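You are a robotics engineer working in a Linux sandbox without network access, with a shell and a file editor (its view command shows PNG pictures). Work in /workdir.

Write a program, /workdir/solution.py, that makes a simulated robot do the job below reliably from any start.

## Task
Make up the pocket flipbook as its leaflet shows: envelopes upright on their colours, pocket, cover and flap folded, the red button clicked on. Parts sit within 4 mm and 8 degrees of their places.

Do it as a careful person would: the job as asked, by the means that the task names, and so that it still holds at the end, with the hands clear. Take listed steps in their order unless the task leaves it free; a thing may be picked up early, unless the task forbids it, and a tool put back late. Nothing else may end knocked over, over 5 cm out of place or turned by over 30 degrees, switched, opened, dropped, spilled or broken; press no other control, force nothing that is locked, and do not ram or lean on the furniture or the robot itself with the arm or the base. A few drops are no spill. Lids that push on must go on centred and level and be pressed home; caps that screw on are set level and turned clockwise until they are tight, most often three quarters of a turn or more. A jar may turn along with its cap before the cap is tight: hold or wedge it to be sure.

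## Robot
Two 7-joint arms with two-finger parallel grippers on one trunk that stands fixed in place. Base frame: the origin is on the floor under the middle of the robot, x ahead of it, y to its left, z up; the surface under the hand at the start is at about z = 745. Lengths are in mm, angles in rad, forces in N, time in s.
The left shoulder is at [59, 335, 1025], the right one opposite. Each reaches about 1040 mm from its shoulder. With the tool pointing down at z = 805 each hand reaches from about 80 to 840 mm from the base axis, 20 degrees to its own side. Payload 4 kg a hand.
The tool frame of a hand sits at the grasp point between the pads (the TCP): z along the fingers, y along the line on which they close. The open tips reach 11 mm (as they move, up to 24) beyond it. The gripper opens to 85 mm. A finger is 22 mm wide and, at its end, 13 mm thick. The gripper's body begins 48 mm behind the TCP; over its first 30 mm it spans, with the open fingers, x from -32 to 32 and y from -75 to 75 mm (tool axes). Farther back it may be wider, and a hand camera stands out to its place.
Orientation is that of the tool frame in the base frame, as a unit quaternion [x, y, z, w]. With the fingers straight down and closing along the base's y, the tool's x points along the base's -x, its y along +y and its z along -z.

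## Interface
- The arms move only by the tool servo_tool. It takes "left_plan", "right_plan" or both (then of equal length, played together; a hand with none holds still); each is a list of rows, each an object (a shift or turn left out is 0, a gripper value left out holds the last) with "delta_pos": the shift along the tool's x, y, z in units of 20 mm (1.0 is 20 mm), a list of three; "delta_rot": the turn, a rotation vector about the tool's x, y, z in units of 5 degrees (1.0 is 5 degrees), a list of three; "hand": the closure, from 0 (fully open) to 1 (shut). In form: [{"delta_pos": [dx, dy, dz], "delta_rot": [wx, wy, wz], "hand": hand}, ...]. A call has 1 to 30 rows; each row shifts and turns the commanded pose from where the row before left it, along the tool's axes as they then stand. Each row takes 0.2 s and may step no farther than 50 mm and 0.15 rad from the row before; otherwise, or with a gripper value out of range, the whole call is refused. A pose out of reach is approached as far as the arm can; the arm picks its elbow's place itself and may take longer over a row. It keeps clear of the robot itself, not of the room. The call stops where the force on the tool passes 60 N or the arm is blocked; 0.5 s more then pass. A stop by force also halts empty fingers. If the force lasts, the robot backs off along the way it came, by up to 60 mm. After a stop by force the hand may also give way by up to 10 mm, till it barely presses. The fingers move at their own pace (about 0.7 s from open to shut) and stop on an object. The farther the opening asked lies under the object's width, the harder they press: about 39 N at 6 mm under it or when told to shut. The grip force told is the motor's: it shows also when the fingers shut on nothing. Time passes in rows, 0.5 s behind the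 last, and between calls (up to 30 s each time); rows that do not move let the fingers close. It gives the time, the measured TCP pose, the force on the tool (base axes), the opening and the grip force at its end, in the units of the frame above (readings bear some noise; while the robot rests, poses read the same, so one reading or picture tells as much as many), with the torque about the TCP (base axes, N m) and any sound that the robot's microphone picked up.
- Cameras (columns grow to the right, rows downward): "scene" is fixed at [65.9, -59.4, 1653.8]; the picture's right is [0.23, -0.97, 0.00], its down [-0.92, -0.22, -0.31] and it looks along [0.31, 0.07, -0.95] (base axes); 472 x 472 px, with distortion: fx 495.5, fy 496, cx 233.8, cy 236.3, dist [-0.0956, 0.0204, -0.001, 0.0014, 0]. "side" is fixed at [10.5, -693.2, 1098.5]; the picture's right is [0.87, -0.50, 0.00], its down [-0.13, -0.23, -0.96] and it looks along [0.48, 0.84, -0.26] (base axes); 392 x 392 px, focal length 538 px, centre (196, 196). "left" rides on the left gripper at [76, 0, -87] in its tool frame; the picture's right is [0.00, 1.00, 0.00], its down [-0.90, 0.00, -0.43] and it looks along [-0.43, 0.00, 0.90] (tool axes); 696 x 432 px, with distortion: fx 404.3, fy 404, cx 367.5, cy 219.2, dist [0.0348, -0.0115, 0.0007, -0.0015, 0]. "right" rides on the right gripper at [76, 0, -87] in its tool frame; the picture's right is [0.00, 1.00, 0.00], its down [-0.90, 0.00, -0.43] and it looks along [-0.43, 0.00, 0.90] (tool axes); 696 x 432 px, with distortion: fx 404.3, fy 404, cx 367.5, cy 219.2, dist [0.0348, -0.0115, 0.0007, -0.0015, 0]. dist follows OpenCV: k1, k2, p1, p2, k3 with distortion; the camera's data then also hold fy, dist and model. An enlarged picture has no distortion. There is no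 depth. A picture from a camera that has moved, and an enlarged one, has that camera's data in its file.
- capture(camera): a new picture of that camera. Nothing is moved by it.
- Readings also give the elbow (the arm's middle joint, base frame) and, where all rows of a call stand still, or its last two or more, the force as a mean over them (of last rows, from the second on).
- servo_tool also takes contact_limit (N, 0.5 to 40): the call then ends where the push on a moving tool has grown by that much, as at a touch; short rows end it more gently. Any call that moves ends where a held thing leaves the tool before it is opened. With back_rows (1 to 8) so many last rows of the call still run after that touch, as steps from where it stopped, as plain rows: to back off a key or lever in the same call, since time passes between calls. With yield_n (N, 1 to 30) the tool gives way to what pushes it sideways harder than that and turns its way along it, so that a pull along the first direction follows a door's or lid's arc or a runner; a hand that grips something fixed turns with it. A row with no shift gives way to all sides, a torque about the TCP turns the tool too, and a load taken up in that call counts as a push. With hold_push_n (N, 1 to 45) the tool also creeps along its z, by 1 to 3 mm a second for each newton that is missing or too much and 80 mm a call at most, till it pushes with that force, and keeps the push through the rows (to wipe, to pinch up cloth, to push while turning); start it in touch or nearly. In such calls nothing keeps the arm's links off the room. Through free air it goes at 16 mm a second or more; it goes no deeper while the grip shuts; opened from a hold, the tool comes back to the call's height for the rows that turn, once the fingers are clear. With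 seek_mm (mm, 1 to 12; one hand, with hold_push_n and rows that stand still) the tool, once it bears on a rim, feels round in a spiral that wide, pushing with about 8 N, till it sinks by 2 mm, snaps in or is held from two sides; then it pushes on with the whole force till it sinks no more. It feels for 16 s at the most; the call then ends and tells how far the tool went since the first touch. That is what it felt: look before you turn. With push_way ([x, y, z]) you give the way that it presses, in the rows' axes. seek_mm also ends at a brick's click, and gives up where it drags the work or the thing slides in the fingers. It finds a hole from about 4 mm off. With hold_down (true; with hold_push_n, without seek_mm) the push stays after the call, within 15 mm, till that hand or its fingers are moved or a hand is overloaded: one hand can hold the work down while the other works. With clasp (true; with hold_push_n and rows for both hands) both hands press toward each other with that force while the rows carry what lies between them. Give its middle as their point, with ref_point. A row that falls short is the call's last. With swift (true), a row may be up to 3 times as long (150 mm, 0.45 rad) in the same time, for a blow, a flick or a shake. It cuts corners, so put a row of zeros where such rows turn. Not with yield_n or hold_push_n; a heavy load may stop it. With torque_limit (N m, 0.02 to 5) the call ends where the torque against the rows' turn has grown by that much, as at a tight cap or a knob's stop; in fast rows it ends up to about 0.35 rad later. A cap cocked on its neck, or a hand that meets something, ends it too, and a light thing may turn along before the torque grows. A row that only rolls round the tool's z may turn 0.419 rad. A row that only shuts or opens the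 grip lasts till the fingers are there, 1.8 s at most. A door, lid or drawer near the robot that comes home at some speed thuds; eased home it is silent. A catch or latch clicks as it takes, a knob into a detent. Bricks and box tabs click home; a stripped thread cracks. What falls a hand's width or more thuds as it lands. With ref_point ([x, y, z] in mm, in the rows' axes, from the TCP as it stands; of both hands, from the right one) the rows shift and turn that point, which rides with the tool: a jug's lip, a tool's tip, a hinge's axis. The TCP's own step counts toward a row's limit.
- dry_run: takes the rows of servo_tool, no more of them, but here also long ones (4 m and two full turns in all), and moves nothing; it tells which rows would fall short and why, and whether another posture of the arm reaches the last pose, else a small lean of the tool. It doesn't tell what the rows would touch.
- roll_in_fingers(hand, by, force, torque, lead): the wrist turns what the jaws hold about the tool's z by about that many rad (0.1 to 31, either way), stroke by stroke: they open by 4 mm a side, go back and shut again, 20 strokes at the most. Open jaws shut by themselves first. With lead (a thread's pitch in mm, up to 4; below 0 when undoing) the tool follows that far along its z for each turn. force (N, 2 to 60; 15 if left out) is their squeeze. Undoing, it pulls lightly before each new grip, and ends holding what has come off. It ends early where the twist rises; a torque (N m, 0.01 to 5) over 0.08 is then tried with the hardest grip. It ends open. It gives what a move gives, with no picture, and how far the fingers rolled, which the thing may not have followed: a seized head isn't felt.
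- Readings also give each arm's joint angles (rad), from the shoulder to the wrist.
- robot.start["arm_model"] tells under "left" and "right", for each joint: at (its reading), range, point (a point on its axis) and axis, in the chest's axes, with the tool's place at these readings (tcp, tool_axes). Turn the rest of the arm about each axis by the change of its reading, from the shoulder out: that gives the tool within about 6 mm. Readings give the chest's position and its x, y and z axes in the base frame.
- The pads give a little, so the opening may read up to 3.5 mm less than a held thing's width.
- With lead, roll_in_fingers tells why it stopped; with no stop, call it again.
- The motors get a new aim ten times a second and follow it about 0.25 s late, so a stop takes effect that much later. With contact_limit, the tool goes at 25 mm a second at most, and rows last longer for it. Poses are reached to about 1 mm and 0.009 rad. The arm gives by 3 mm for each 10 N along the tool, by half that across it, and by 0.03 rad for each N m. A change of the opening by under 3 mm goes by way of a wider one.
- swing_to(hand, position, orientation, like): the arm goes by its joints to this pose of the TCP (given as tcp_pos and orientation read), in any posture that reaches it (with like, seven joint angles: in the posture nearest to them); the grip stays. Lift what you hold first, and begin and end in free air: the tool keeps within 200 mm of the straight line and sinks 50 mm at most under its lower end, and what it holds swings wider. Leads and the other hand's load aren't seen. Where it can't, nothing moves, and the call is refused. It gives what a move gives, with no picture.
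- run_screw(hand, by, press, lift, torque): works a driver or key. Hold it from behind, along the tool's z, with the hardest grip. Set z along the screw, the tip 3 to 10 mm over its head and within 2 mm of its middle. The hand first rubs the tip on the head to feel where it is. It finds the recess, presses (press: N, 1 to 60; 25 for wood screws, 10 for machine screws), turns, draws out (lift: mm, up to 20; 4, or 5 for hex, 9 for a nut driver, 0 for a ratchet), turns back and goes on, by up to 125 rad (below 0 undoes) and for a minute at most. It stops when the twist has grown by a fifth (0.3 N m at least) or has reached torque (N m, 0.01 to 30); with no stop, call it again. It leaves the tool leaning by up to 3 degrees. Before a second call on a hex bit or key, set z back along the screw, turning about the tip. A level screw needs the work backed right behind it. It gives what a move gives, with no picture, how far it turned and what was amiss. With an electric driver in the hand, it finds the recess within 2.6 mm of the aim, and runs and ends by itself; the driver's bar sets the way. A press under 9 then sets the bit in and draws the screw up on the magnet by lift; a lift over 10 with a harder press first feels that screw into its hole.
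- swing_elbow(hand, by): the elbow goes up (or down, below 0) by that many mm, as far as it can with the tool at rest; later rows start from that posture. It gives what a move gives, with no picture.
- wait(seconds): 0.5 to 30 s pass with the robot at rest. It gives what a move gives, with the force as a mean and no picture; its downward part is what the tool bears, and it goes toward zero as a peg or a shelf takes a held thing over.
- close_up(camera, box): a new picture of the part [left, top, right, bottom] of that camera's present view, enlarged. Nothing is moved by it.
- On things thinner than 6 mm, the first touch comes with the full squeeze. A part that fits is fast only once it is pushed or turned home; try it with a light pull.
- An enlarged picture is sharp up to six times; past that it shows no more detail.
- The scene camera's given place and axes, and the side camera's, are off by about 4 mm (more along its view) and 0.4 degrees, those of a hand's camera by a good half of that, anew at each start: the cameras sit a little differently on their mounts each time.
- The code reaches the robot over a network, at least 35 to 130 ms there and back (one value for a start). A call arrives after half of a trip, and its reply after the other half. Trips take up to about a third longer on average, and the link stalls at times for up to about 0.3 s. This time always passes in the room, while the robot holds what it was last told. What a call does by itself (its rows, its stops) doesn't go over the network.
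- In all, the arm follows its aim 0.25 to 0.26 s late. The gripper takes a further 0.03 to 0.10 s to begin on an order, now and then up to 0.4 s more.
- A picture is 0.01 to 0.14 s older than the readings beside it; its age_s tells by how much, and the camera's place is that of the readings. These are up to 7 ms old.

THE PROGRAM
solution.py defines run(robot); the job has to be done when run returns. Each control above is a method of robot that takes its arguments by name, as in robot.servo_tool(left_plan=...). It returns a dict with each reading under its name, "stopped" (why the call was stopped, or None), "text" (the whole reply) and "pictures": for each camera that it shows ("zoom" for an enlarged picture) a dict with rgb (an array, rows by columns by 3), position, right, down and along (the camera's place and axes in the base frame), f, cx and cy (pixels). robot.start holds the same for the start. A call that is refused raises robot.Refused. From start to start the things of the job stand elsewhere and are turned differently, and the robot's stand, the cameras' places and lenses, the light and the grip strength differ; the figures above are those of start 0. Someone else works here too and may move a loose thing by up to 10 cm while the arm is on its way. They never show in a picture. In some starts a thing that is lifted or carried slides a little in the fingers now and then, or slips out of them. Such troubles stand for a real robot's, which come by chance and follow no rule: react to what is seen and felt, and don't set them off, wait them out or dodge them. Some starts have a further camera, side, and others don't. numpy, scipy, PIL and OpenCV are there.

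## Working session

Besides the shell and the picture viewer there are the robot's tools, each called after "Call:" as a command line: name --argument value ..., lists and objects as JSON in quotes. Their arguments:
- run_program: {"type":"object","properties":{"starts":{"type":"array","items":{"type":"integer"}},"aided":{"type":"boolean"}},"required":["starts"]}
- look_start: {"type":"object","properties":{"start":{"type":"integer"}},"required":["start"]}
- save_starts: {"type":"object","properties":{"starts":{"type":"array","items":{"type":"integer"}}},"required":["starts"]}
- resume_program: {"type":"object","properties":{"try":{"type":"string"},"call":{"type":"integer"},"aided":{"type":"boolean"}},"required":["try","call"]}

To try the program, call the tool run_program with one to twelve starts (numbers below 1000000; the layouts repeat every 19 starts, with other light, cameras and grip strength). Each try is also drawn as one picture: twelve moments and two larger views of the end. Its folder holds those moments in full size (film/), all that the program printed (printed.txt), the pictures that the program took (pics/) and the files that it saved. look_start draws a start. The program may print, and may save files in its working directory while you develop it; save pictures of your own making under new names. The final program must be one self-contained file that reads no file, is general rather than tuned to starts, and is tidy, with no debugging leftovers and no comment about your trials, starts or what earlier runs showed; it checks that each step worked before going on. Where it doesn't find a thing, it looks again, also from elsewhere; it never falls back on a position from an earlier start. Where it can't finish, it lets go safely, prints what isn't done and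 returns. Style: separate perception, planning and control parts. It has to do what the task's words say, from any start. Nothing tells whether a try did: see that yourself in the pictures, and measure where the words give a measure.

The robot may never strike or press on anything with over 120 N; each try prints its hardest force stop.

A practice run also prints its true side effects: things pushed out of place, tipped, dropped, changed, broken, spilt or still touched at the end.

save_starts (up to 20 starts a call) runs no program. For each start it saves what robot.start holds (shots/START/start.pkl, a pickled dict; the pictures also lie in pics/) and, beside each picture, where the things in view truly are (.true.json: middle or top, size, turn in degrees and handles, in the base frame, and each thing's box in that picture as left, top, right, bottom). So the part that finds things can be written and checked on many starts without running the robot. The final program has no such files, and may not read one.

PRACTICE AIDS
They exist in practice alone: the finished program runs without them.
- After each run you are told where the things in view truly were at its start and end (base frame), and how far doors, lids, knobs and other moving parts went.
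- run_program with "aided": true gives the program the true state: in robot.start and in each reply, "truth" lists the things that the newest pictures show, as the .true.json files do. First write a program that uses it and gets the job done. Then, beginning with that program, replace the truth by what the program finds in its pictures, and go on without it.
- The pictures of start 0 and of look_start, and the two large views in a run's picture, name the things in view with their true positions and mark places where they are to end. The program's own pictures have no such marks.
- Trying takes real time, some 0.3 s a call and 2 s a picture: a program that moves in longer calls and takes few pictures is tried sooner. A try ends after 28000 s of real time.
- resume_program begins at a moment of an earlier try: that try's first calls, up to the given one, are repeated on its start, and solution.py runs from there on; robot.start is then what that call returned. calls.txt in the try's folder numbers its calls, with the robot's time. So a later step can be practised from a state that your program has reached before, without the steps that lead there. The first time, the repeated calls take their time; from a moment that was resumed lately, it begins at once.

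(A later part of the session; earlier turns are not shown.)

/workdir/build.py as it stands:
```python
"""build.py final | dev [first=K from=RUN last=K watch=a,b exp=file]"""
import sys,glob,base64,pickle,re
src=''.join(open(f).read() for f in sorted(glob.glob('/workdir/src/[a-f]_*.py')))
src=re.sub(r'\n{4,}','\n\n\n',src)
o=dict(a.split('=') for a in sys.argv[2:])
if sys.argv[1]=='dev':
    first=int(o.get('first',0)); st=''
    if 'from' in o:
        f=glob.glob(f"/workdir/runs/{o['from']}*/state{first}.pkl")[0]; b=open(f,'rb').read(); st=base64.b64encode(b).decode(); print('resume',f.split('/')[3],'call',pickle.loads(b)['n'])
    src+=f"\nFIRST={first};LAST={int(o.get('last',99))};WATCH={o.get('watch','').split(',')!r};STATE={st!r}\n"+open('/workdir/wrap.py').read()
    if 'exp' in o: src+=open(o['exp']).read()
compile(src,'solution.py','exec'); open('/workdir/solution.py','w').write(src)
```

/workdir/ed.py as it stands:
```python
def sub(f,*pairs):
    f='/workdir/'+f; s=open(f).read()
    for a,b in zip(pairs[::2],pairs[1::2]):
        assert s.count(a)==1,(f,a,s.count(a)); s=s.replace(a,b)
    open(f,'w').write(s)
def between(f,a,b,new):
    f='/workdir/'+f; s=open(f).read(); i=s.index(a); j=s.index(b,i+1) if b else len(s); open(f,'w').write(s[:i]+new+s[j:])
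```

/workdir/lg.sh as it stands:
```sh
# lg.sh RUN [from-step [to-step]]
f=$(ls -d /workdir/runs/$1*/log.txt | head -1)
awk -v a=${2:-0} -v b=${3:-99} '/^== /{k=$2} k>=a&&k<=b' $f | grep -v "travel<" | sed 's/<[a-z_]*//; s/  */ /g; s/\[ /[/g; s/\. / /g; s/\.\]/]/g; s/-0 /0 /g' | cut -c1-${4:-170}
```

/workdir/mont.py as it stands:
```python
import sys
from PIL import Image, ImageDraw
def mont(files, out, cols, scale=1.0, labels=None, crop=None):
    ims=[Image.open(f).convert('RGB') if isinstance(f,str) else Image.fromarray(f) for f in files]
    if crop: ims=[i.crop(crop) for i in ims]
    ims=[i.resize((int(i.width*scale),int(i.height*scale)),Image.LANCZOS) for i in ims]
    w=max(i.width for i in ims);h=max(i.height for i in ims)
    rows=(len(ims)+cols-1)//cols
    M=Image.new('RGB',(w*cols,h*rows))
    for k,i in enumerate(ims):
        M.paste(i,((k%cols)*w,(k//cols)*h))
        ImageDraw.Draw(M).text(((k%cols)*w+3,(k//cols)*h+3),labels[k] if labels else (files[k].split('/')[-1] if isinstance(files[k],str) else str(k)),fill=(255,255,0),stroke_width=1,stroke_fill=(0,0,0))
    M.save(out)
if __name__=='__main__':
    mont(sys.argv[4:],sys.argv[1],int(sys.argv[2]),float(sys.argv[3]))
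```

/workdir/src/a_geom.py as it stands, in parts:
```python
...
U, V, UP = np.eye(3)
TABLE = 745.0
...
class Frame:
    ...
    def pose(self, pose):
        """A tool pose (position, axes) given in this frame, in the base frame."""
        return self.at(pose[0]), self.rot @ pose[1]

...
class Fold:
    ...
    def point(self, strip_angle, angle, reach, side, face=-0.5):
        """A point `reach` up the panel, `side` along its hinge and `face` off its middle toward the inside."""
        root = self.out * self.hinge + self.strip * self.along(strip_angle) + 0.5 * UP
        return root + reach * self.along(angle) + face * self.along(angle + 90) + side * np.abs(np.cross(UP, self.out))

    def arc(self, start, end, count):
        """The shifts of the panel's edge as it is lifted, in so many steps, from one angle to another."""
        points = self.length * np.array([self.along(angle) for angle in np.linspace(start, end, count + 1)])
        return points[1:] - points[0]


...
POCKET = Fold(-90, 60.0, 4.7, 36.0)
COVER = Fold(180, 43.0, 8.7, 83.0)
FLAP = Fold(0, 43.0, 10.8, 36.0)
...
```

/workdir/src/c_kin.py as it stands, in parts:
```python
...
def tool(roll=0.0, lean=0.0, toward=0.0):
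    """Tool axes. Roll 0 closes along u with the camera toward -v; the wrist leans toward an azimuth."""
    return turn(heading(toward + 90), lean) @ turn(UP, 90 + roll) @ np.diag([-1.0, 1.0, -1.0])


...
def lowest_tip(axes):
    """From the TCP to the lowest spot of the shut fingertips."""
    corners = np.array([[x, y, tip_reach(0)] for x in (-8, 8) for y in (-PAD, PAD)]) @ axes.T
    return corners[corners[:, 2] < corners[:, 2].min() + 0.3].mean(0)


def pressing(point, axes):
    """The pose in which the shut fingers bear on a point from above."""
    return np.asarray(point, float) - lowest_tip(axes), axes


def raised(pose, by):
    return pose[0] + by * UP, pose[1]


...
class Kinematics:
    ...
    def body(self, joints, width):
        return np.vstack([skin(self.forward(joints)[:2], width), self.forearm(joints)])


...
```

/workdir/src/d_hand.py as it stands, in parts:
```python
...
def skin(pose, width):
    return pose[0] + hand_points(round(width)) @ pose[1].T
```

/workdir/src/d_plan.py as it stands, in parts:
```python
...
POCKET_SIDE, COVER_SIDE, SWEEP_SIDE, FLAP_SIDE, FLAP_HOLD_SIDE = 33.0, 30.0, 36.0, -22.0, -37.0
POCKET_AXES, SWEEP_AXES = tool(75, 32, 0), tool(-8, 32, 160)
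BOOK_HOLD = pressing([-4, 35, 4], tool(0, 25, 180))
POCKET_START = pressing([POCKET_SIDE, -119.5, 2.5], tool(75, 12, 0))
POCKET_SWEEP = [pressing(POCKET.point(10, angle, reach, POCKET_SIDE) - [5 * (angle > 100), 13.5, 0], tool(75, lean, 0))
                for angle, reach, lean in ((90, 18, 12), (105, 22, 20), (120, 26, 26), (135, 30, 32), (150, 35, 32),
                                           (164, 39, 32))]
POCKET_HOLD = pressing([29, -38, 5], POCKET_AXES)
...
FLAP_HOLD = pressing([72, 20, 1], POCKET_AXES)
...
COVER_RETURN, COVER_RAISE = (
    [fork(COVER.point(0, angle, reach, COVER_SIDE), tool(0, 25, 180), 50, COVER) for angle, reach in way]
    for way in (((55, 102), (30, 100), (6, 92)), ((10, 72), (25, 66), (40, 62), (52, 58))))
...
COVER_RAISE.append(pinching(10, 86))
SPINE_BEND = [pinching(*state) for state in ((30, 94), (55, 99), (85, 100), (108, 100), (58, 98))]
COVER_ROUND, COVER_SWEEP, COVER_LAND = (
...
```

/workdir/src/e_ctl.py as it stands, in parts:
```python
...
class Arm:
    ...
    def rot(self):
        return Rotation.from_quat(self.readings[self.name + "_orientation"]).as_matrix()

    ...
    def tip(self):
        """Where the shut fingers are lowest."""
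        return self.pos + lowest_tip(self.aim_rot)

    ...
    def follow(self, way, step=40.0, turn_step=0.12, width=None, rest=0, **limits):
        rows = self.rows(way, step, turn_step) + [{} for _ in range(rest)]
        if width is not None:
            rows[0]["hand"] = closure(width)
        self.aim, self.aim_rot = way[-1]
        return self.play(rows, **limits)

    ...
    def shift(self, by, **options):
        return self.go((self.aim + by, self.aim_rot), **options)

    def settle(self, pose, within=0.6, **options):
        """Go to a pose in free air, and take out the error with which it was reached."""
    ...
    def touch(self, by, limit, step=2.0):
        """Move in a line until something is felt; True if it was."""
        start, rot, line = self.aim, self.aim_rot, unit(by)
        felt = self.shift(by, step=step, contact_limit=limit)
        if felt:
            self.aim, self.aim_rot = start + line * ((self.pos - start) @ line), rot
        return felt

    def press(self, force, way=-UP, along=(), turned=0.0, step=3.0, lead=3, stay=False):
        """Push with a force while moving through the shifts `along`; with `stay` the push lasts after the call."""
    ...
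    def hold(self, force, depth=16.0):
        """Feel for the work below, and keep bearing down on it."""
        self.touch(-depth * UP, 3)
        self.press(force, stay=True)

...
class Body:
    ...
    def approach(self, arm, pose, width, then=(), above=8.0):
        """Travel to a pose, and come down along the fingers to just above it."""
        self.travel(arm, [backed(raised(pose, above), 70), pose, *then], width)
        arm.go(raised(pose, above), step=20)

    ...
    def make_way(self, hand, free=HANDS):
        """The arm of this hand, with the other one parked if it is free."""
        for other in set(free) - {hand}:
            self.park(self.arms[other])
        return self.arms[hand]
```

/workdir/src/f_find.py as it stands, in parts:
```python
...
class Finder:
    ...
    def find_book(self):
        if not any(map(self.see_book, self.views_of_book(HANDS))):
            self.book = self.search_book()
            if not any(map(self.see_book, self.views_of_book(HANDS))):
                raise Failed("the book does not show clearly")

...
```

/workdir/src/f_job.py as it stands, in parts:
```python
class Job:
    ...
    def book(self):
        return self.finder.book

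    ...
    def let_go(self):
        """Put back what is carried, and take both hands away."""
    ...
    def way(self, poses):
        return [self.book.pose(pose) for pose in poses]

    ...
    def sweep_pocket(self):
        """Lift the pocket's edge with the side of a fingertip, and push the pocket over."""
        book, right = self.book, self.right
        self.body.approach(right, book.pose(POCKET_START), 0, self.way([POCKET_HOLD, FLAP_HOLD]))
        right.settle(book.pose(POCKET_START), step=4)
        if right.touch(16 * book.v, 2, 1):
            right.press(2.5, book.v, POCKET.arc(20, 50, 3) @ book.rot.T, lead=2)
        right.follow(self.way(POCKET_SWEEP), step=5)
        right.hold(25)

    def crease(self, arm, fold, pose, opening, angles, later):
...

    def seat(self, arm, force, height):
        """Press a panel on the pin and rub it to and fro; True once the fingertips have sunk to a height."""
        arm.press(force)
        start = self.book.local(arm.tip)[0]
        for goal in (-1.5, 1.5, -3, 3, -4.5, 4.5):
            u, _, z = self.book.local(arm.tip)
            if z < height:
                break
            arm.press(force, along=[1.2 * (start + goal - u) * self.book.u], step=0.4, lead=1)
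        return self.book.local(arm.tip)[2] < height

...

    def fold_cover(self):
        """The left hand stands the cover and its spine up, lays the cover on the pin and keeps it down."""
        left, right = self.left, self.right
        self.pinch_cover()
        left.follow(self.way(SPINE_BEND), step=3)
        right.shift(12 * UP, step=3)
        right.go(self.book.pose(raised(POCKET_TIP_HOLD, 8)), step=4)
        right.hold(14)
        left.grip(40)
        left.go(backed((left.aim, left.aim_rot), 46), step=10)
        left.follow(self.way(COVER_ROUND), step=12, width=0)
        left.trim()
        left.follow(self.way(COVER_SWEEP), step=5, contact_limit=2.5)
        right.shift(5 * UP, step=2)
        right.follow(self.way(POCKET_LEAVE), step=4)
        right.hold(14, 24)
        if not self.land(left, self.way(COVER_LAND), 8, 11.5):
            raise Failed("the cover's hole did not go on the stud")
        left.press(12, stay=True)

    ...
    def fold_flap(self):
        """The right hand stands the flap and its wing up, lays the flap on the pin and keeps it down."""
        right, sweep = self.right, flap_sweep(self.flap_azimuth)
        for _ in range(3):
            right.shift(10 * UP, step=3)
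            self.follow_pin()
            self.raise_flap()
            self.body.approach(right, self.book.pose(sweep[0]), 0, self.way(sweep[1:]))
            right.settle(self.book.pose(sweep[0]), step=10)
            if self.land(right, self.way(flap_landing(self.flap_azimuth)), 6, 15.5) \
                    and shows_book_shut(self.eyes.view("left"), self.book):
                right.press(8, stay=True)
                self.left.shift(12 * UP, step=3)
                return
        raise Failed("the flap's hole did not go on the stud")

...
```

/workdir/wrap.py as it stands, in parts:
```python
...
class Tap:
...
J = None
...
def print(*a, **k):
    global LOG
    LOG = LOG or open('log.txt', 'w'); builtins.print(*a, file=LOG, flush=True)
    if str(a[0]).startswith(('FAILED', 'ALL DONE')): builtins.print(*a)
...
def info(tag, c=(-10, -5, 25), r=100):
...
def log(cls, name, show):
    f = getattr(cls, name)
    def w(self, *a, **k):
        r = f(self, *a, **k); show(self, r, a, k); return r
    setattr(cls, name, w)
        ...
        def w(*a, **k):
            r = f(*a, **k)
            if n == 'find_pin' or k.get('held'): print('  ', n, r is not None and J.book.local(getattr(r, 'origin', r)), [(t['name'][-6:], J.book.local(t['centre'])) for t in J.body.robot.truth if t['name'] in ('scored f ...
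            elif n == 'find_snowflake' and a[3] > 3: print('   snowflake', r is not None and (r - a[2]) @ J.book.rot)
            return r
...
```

```bash
cd /workdir
ls runs/056_start*/i*done6*; sh lg.sh 056_start57 6 6 | grep -v "^ #" | head -30; python build.py dev first=6 from=056_start57;  python build.py dev first=6 from=056_start60; grep -n "def tool\|def pressing\|def lowest_tip\|def tips_at\|def tip_reach\|def backed\|def raised" -A7 src/c_kin.py | cut -d- -f2- | head -70
```

```text
runs/056_start22/i206_done6_side.png
runs/056_start22/i207_done6_scene.png
runs/056_start57/i183_done6_side.png
runs/056_start57/i184_done6_scene.png
runs/056_start58/i233_done6_side.png
runs/056_start58/i234_done6_scene.png
runs/056_start59/i191_done6_side.png
runs/056_start59/i192_done6_scene.png
runs/056_start60/i191_done6_side.png
runs/056_start60/i192_done6_scene.png
== 6 the pocket @call 156 t=278
 161 see button True (485.4,4.8,0.0,h0) err [-0.4 -0.8] -83.0
 163 book True (349.0,-13.6,-75.7,h0) 0.8 err [1.4 -0.4] -0.3
 button_place [13.5 136.6] None
 snowflake [-1.5 0.8 0 ]
 offset 1.6
 168 hold l touch True [-3.6 34.1 4.5] F [-1 0 1] w0.0/35
 169 hold l press [-3.1 34.1 2.3] F [-5 0 20] w0.0/35
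 173 sweep_pocket r touch True [32.6 -109.5 2.7] F [-1 0 0] w0.0/33
 174 sweep_pocket r press [32 -99.2 18.1] F [0 -1 -0] w0.0/33
 175 sweep_pocket r follow False [28.2 -41 12.6] F [0 1 -0] w0.0/33
 176 hold r touch True [27.7 -41.2 10.5] F [1 0 1] w0.0/33
 177 hold r press [27.9 -38.9 5.1] F [2 1 19] w0.0/34
 182 book True (349.8,-14.4,-75.6,h0) 4.8 err [0.4 -0.9] -0.4
 shows_pocket_folded True
resume 056_start57 call 156
resume 056_start60 call 136
5:def tool(roll=0.0, lean=0.0, toward=0.0):
    """Tool axes. Roll 0 closes along u with the camera toward -v; the wrist leans toward an azimuth."""
    return turn(heading(toward + 90), lean) @ turn(UP, 90 + roll) @ np.diag([-1.0, 1.0, -1.0])


10:def tip_reach(width):
    """How far the fingertips stand out beyond the TCP at this opening."""
    return float(np.interp(width, [0, 20, 43, 60, 73, 85], [24, 24, 22.1, 19, 15.3, 10.8]))


15:def tips_at(point, axes, width=0.0):
    """The pose that has the middle between the fingertips at a point."""
    return np.asarray(point, float) - axes[:, 2] * tip_reach(width), axes


20:def lowest_tip(axes):
    """From the TCP to the lowest spot of the shut fingertips."""
    corners = np.array([[x, y, tip_reach(0)] for x in (-8, 8) for y in (-PAD, PAD)]) @ axes.T
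    return corners[corners[:, 2] < corners[:, 2].min() + 0.3].mean(0)


26:def pressing(point, axes):
    """The pose in which the shut fingers bear on a point from above."""
    return np.asarray(point, float) - lowest_tip(axes), axes


31:def raised(pose, by):
    return pose[0] + by * UP, pose[1]


35:def backed(pose, by):
    """A pose drawn back along the fingers."""
    return pose[0] - by * pose[1][:, 2], pose[1]




class Kinematics:
```

```bash
cd /workdir && cat > exp_g.py <<'E'

def experiment(J):
    J.finder.find_book(); book, right, left = J.book, J.right, J.left
    WATCH.append('experiment')
    J.body.approach(J.body.make_way("left"), book.pose(BOOK_HOLD), 0, above=12)
    left.hold(22, 20)
    J.body.approach(right, book.pose(POCKET_START), 0, J.way([POCKET_HOLD, FLAP_HOLD]))
    right.settle(book.pose(POCKET_START), step=4)
    right.touch(16 * book.v, 2, 1)
    right.press(2.5, book.v, POCKET.arc(20, 50, 3) @ book.rot.T, lead=2)
    A = tool(75, 12, 0)
    right.follow(J.way([POCKET_SWEEP[0], pressing([POCKET_SIDE, -81, 3], A)]), step=5)
    right.touch(-6 * UP, 1.5, 1)
    right.press(2, book.v, lead=4)
    right.press(4, book.v, lead=4)
    for k in range(4):
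        right.press(4, book.v, [2 * UP], step=1, lead=1)
    right.follow(J.way(POCKET_SWEEP[2:]), step=5)
    right.hold(25)
    info('held')
    right.shift(20 * UP, step=3); info('free')
    J.let_go()
E
python build.py dev first=6 from=056_start57 exp=exp_g.py
```

```text
resume 056_start57 call 156
```

Call:
resume_program --try "056_start57" --call 156 --aided true

```text
start 57: the program ran to its end; ended at 368 s after 65 calls; force stops 0; side effects: none; picture: runs/057_start57/film.png
truly, at the start (base frame, mm): scored flipbook middle [326.0, 0.0, 755.0], turned -69.0 degrees; hook-backed envelope middle [450.0, 196.0, 759.0], turned -83.0 degrees; hook-backed envelope middle [347.0, -198.0, 759.0], turned -85.0 degrees; hook-backed envelope middle [432.0, -190.0, 759.0], turned -85.0 degrees; hook-backed envelope middle [365.0, 186.0, 759.0], turned -83.0 degrees; closure button middle [485.0, 4.0, 751.0], turned -83.0 degrees; pocket flipbook leaflet middle [636.0, 41.0, 878.0], turned -89.0 degrees; tall fir half middle [531.0, 310.0, 797.0], turned -90.0 degrees; envelope rest middle [407.0, 191.0, 751.0], turned 7.0 degrees; window wall middle [469.0, 330.0, 780.0], turned -90.0 degrees; envelope rest middle [390.0, -194.0, 751.0], turned 5.0 degrees; snowy roof middle [372.0, 298.0, 775.0], turned -90.0 degrees; gable wall middle [531.0, 394.0, 806.0], turned -90.0 degrees; short fir half middle [469.0, 414.0, 785.0], turned -90.0 degrees; scored flipbook cover middle [292.0, 87.0, 751.0], turned to 6.9 degrees (shut 90.0, open 0.0); scored flipbook spine middle [308.0, 44.0, 746.0], turned to -0.0 degrees (shut 90.0, open 0.0)
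truly, at the end (base frame, mm): scored flipbook middle [358.0, -12.0, 755.0], turned -68.0 degrees; hook-backed envelope middle [353.0, 84.0, 750.0], turned -68.0 degrees; hook-backed envelope middle [295.0, 61.0, 750.0], turned -69.0 degrees; hook-backed envelope middle [387.0, -4.0, 748.0], turned -69.0 degrees; hook-backed envelope middle [329.0, -24.0, 748.0], turned -69.0 degrees; closure button middle [485.0, 4.0, 751.0], turned -83.0 degrees; short fir half middle [469.0, 414.0, 785.0], turned -90.0 degrees; door wall middle [469.0, 498.0, 796.0], turned -90.0 degrees; snowy roof middle [372.0, 298.0, 775.0], turned -90.0 degrees; village base middle [300.0, 530.0, 754.0], turned -90.0 degrees; window wall middle [469.0, 330.0, 780.0], turned -90.0 degrees; battery tea light middle [270.0, 305.0, 763.0], turned -90.0 degrees; gable wall middle [531.0, 394.0, 806.0], turned -90.0 degrees; window wall middle [469.0, 582.0, 790.0], turned -90.0 degrees; window wall middle [531.0, 478.0, 790.0], turned -90.0 degrees; tall fir half middle [531.0, 310.0, 797.0], turned -90.0 degrees
truly, parts that move: scored flipbook cover turns from 90 (shut) to 0 (open) degrees: 6.9 at the start, 2.9 to 6.9 on the way, 4.3 at the end; scored flipbook spine turns from 90 (shut) to 0 (open) degrees: -0 at the start, -3.2 to 0.6 on the way, -0.6 at the end; scored flipbook gusset turns from 90 (shut) to 0 (open) degrees: -0 at the start, -0 to 52.3 on the way, 26.6 at the end; scored flipbook wing turns from 90 (shut) to 0 (open) degrees: -0 at the start, -0 to 0.7 on the way, 0.7 at the end; scored flipbook pocket turns from 90 (shut) to 0 (open) degrees: 20 at the start, 19.5 to 130.1 on the way, 72.5 at the end; scored flipbook closure flap turns from 90 (shut) to 0 (open) degrees: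 22 at the start, 22 to 22 on the way, 22 at the end
```

```bash
cd /workdir && cat > lx.sh <<'E'
# compact experiment log: lx.sh RUN
cat $(ls -d /workdir/runs/$1*/log.txt | head -1) | grep -v "travel<" | sed 's/<[a-z_]*//; s/  */ /g; s/\[ /[/g; s/\. / /g; s/\.\]/]/g; s/-0 /0 /g; s/experiment //; s/ w[0-9.]*\/[0-9]*$//' | awk '/^ #/{$1="";$2="";printf " =>%s", $0; next}{printf "\n%s",$0}END{print ""}' | sed 's/ 0$//' | cut -c1-${2:-150}
E
sh lx.sh 057; ls runs/057_start57/i*side.png | wc -l; python mont.py view/m.png 4 0.9 $(ls runs/057_start57/i*side.png | head -12)
```

```text
 160 book True (349.1,-11.9,-75.6,h0) 1.0 err [1 -0.3] -0.4
 164 hold l touch True [-4.3 34.5 4.4] F [0 0 2] =>  g1 p20 s0 c4 w1 f22 [1 -0.3] -0.4
 167 hold l press [-4.2 34.6 2.2] F [-5 0 20] =>  g1 p20 s0 c4 w1 f22 [1 -0.3] -0.4
 174 r touch True [31.7 -109.6 2.8] F [-1 -1 0] =>  g1 p20 s0 c4 w1 f22 [1 -0.3] -0.4
 177 r press [31.4 -99.3 18.8] F [0 -1 1] =>  g9 p40 s0 c4 w1 f22 [1 -0.3] -0.4
 180 r follow False [31.4 -82.4 2.7] F [-1 -1 1] =>  g10 p71 s0 c4 w1 f22 [1 -0.3] -0.4
 183 r touch True [31.8 -81.3 0.7] F [0 0 0] =>  g10 p72 s0 c4 w1 f22 [1 -0.3] -0.4
 186 r press [31.6 -78.3 0.4] F [1 -2 1] =>  g11 p76 s0 c4 w1 f22 [1 -0.3] -0.4
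 189 r press [31.2 -74 0.8] F [1 -3 0] =>  g12 p91 s0 c4 w1 f22 [1 -0.3] -0.4
 192 r press [31.4 -73.1 1.7] F [1 -3 -2] =>  g15 p90 s0 c4 w1 f22 [1 -0.3] -0.4
 195 r press [31.4 -72.7 3.8] F [0 -2 -0] =>  g22 p83 s0 c4 w1 f22 [1 -0.3] -0.4
 198 r press [31.5 -71.8 5.7] F [1 -3 -2] =>  g35 p70 s0 c4 w1 f22 [1 -0.3] -0.4
 201 r press [31.5 -70.7 8.4] F [0 -3 -1] =>  g46 p60 s1 c4 w1 f22 [1 -0.3] -0.4
 204 r follow False [27 -40.7 11.9] F [-1 -1 0] =>  g43 p123 s1 c4 w1 f22 [1 -0.3] -0.4
 207 hold r touch True [26.5 -40.1 7.4] F [0 1 2] =>  g46 p130 s1 c4 w1 f22 [1 -0.3] -0.4
 210 hold r press [27 -39.5 5.3] F [2 -1 24] =>  g52 p128 s1 c4 w1 f22 [1 -0.3] -0.4 0 =>  g52 p127 s1 c4 w1 f22 [1 -0.3] -0.4 0 =>  g40 p119 s1 c4 w1
17
```

View /workdir/view/m.png

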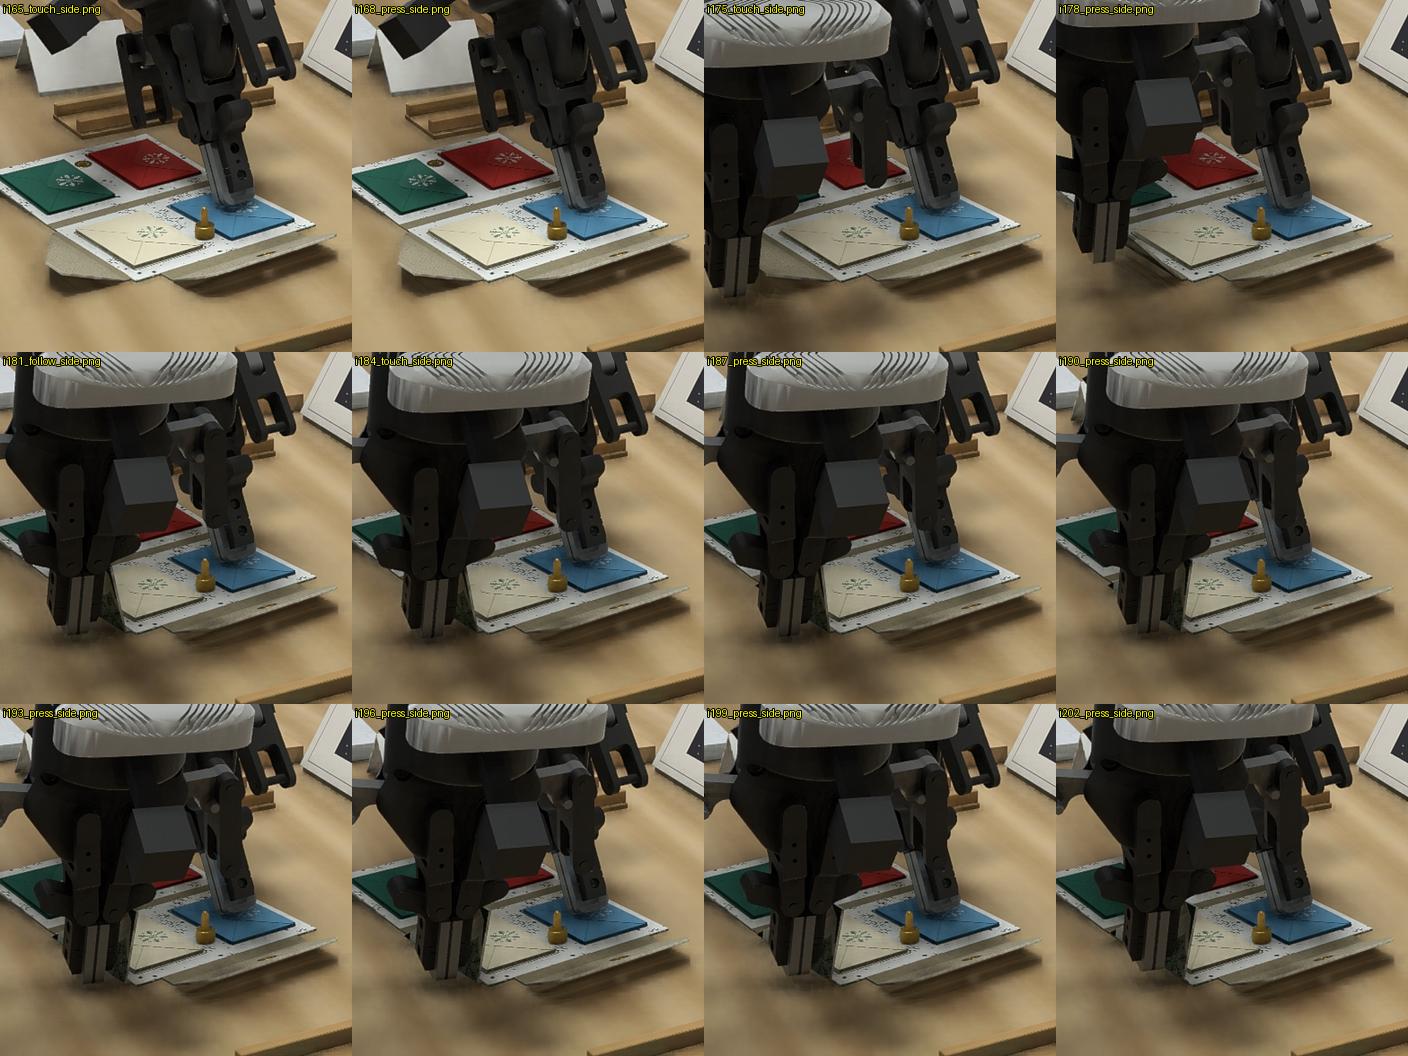

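```bash
cd /workdir && python - <<'E'
from ed import *
between('exp_g.py',"    right.press(2, book.v, lead=4)","    right.follow(J.way(POCKET_SWEEP[2:])",'''    right.press(3, book.v, lead=6)
    right.press(7, book.v, lead=2)
    for k in range(4):
        right.press(7, book.v, [2 * UP], step=1, lead=0)
''')
E
sed -i 's/ w0 f22//; s/| cut -c1/| sed "s\/ s-*[0-9] c[0-9] w-*[0-9] f22\/\/g" | cut -c1/' lx.sh; python build.py dev first=6 from=056_start57 exp=exp_g.py
```

```text
resume 056_start57 call 156
```

Call:
resume_program --try "056_start57" --call 156 --aided true

```text
start 57: the program ran to its end; ended at 367 s after 65 calls; force stops 0; side effects: none; picture: runs/058_start57/film.png
truly, at the start (base frame, mm): scored flipbook middle [326.0, 0.0, 755.0], turned -69.0 degrees; hook-backed envelope middle [450.0, 196.0, 759.0], turned -83.0 degrees; hook-backed envelope middle [347.0, -198.0, 759.0], turned -85.0 degrees; hook-backed envelope middle [432.0, -190.0, 759.0], turned -85.0 degrees; hook-backed envelope middle [365.0, 186.0, 759.0], turned -83.0 degrees; closure button middle [485.0, 4.0, 751.0], turned -83.0 degrees; pocket flipbook leaflet middle [636.0, 41.0, 878.0], turned -89.0 degrees; tall fir half middle [531.0, 310.0, 797.0], turned -90.0 degrees; envelope rest middle [407.0, 191.0, 751.0], turned 7.0 degrees; window wall middle [469.0, 330.0, 780.0], turned -90.0 degrees; envelope rest middle [390.0, -194.0, 751.0], turned 5.0 degrees; snowy roof middle [372.0, 298.0, 775.0], turned -90.0 degrees; gable wall middle [531.0, 394.0, 806.0], turned -90.0 degrees; short fir half middle [469.0, 414.0, 785.0], turned -90.0 degrees; scored flipbook cover middle [292.0, 87.0, 751.0], turned to 6.9 degrees (shut 90.0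, open 0.0); scored flipbook spine middle [308.0, 44.0, 746.0], turned to -0.0 degrees (shut 90.0, open 0.0)
truly, at the end (base frame, mm): scored flipbook middle [357.0, -12.0, 755.0], turned -69.0 degrees; hook-backed envelope middle [353.0, 85.0, 750.0], turned -69.0 degrees; hook-backed envelope middle [295.0, 63.0, 750.0], turned -69.0 degrees; hook-backed envelope middle [386.0, -3.0, 748.0], turned -70.0 degrees; hook-backed envelope middle [327.0, -23.0, 748.0], turned -70.0 degrees; closure button middle [485.0, 4.0, 751.0], turned -83.0 degrees; door wall middle [469.0, 498.0, 796.0], turned -90.0 degrees; short fir half middle [469.0, 414.0, 785.0], turned -90.0 degrees; snowy roof middle [372.0, 298.0, 775.0], turned -90.0 degrees; village base middle [300.0, 530.0, 754.0], turned -90.0 degrees; window wall middle [469.0, 330.0, 780.0], turned -90.0 degrees; battery tea light middle [270.0, 305.0, 763.0], turned -90.0 degrees; gable wall middle [531.0, 394.0, 806.0], turned -90.0 degrees; window wall middle [469.0, 582.0, 790.0], turned -90.0 degrees; window wall middle [531.0, 478.0, 790.0], turned -90.0 degrees; tall fir half middle [531.0, 310.0, 797.0], turned -90.0 degrees
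truly, parts that move: scored flipbook cover turns from 90 (shut) to 0 (open) degrees: 6.9 at the start, 3.3 to 6.9 on the way, 4.4 at the end; scored flipbook spine turns from 90 (shut) to 0 (open) degrees: -0 at the start, -3 to 0.6 on the way, -0.6 at the end; scored flipbook gusset turns from 90 (shut) to 0 (open) degrees: 0.9 at the start, 0.9 to 121.5 on the way, 64.8 at the end; scored flipbook pocket turns from 90 (shut) to 0 (open) degrees: 20 at the start, 7.3 to 95.5 on the way, 38 at the end; scored flipbook wing turns from 90 (shut) to 0 (open) degrees: 0.7 at the start, 0.7 to 0.7 on the way, 0.7 at the end; scored flipbook closure flap turns from 90 (shut) to 0 (open) degrees: 22 at the start, 22 to 22 on the way, 22 at the end
```

```bash
cd /workdir && sh lx.sh 058 | tail -11
```

```text
 180 r follow False [33 -82.1 2.8] F [0 0 -0] =>  g10 p69 [0.9 -0.1] -0.4
 183 r touch True [32.3 -81.4 0.4] F [1 -1 0] =>  g10 p70 [0.9 -0.1] -0.4
 186 r press [32.6 -75 0.8] F [-1 -1 0] =>  g11 p79 [0.9 -0.1] -0.4
 189 r press [32.2 -72.2 0.6] F [-1 -5 1] =>  g10 p96 [0.9 -0.1] -0.4
 192 r press [32.2 -72 1.5] F [1 -5 -1] =>  g22 p84 [0.9 -0.1] -0.4
 195 r press [32.2 -70.4 3.5] F [1 -5 2] =>  g56 p50 [1.1 0.9] -0.4
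 198 r press [32 -68.2 5 ] F [0 -3 -2] =>  g84 p22 [1.1 0.9] -0.4
 201 r press [32.5 -65.8 7 ] F [0 -4 -2] =>  g99 p7 [1.1 0.9] -0.4
 204 r follow False [27.5 -39.8 12.7] F [0 1 -1] =>  g92 p73 [1.1 0.9] -0.4
 207 hold r touch True [27.5 -39.1 7 ] F [1 1 1] =>  g102 p79 [1.1 0.9] -0.4
 210 hold r press [27.4 -38.2 5.4] F [4 -2 24] =>  g120 p60 [1.1 0.9] -0.4 0 =>  g122 p58 [1.1 0.9] -0.4 0 =>  g99 p60 [1.1 0.9] -0.4
```

```bash
cd /workdir
python - <<'E'
from ed import *
between('src/d_plan.py','POCKET_SWEEP = [','POCKET_TIP_HOLD','''POCKET_STAND, POCKET_SWEEP = (
    [pressing(POCKET.point(strip, angle, reach, side) - 13.5 * V, tool(75, lean, 0)) for angle, reach, side, lean in way]
    for strip, way in ((10, ((90, 18, 33, 12), (90, 2, 33, 12))),
                       (90, ((105, 12, 32, 14), (120, 22, 30, 22), (135, 30, 28, 30), (150, 37, 28, 32),
                             (166, 44, 28, 32)))))
POCKET_HOLD = pressing([28, -31, 5], POCKET_AXES)
''')
sub('src/f_job.py','''        right.follow(self.way(POCKET_SWEEP), step=5)
        right.hold(25)
''','''        right.follow(self.way(POCKET_STAND), step=5)
        self.square_gusset()
        right.follow(self.way(POCKET_SWEEP), step=5)
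        right.hold(22)

    def square_gusset(self):
        """Bear on the foot of the upright pocket and draw it up, so that it bends on both of its scores."""
        right, inward = self.right, self.book.v
        right.touch(-6 * UP, 1.5, 1)
        right.press(7, inward, lead=7)
        start = right.pos
        for lift in (2, 2, 1, 0.5, 0.5):
            if (right.pos - start) @ inward < POCKET.strip - 1.5:
                right.press(7, inward, [lift * UP], step=1, lead=0)
''')
E
python - <<'E'
import glob,numpy as np
src=''.join(open(f).read() for f in sorted(glob.glob('src/[a-f]_*.py'))); exec(src)
np.set_printoptions(precision=1,suppress=True)
for p in POCKET_STAND+POCKET_SWEEP: print(p[0]+lowest_tip(p[1]), round(cKDTree(skin(BOOK_HOLD,0)).query(skin(p,0))[0].min()))
for v in (-38,-31):
    T=cKDTree(skin(pressing([28,v,5],POCKET_AXES),0))
    print(v,[round(T.query(skin(p,w))[0].min()) for p,w in [(BOOK_HOLD,0),(raised(BOOK_HOLD,10),0),(COVER_RAISE[-1],50)]+[(p,4) for p in SPINE_BEND]])
E
```

```text
[ 33.  -78.6  19.3] 27
[ 33.  -78.6   3.3] 24
[ 32.  -70.9  16.9] 20
[ 30.  -62.9  24.5] 14
[ 28.  -52.6  26.8] 13
[ 28.  -41.7  24.1] 14
[ 28.  -30.9  16.3] 13
-38 [22, 26, 32, 26, 24, 20, 18, 26]
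-31 [17, 21, 26, 19, 19, 16, 14, 19]
```

```bash
cd /workdir && python - <<'E'
from ed import *
sub('src/d_plan.py','((30, 94), (55, 99), (85, 100), (108, 100), (58, 98))','((30, 94), (55, 99), (80, 100), (98, 100), (52, 98))')
between('src/f_job.py','    def seat(self','    def fold_cover','''    def seat(self, arm, fold, force, height):
        """Press a panel on the pin and rub it inward, then back; True once the fingertips have sunk to a height."""
        inward = -self.book.rot @ fold.out
        arm.press(force)
        start = arm.pos
        for goal in (1.5, 3, 4.5, 6, -2, -4):
            if arm.tip[2] > TABLE + height:
                arm.press(force, along=[1.2 * (goal - (arm.pos - start) @ inward) * inward], step=0.4, lead=1)
        return arm.tip[2] < TABLE + height

    def land(self, arm, fold, way, force, height):
        """Lay a raised panel down with the shut fingers, and seat it on the pin; True if that was done."""
        for _ in range(2):
            arm.follow(way, step=2.5, contact_limit=3)
            arm.aim_rot = way[-1][1]
            if self.seat(arm, fold, force, height):
                return True
            arm.follow(way[-3::-1], step=3)
        return False

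''')
sub('src/f_job.py','self.land(left, self.way','self.land(left, COVER, self.way','self.land(right, self.way','self.land(right, FLAP, self.way')
E
cat > cv.sh <<'E'
# compact fold summary: cv.sh RUN
for d in /workdir/runs/$1*; do n=$(basename $d); echo "${n#*start}:" $(sh /workdir/lg.sh $n ${2:-6} ${3:-7} | awk -v k=${4:-gp} '/^ #/{ if(p) printf "%s ", (st=="6" ? $3 $4 : st=="7" ? $5 $6 "(" $3 ")" : $7 $8); p=0; if ($2 ~ /done|failed/) printf "| %s %s %s %s %s %s ", $3,$4,$5,$6,$7,$8; next} /^==/{st=$2} /square_gusset r press|sweep_pocket r follow|hold r press|fold_cover l follow|land . follow|seat . press|raise_flap r follow/{p=1; s=$0; sub(/ F .*/,"",s); sub(/.*\[/,"",s); sub(/\]/,"",s); split(s,a," "); printf "%s@%s,%s=", substr($2,1,2), (st=="6"?a[2]:a[1]), a[3]}'); done
E
python build.py dev last=7 watch=fold_cover,land,seat,square_gusset,sweep_pocket
```

```text
(no output)
```

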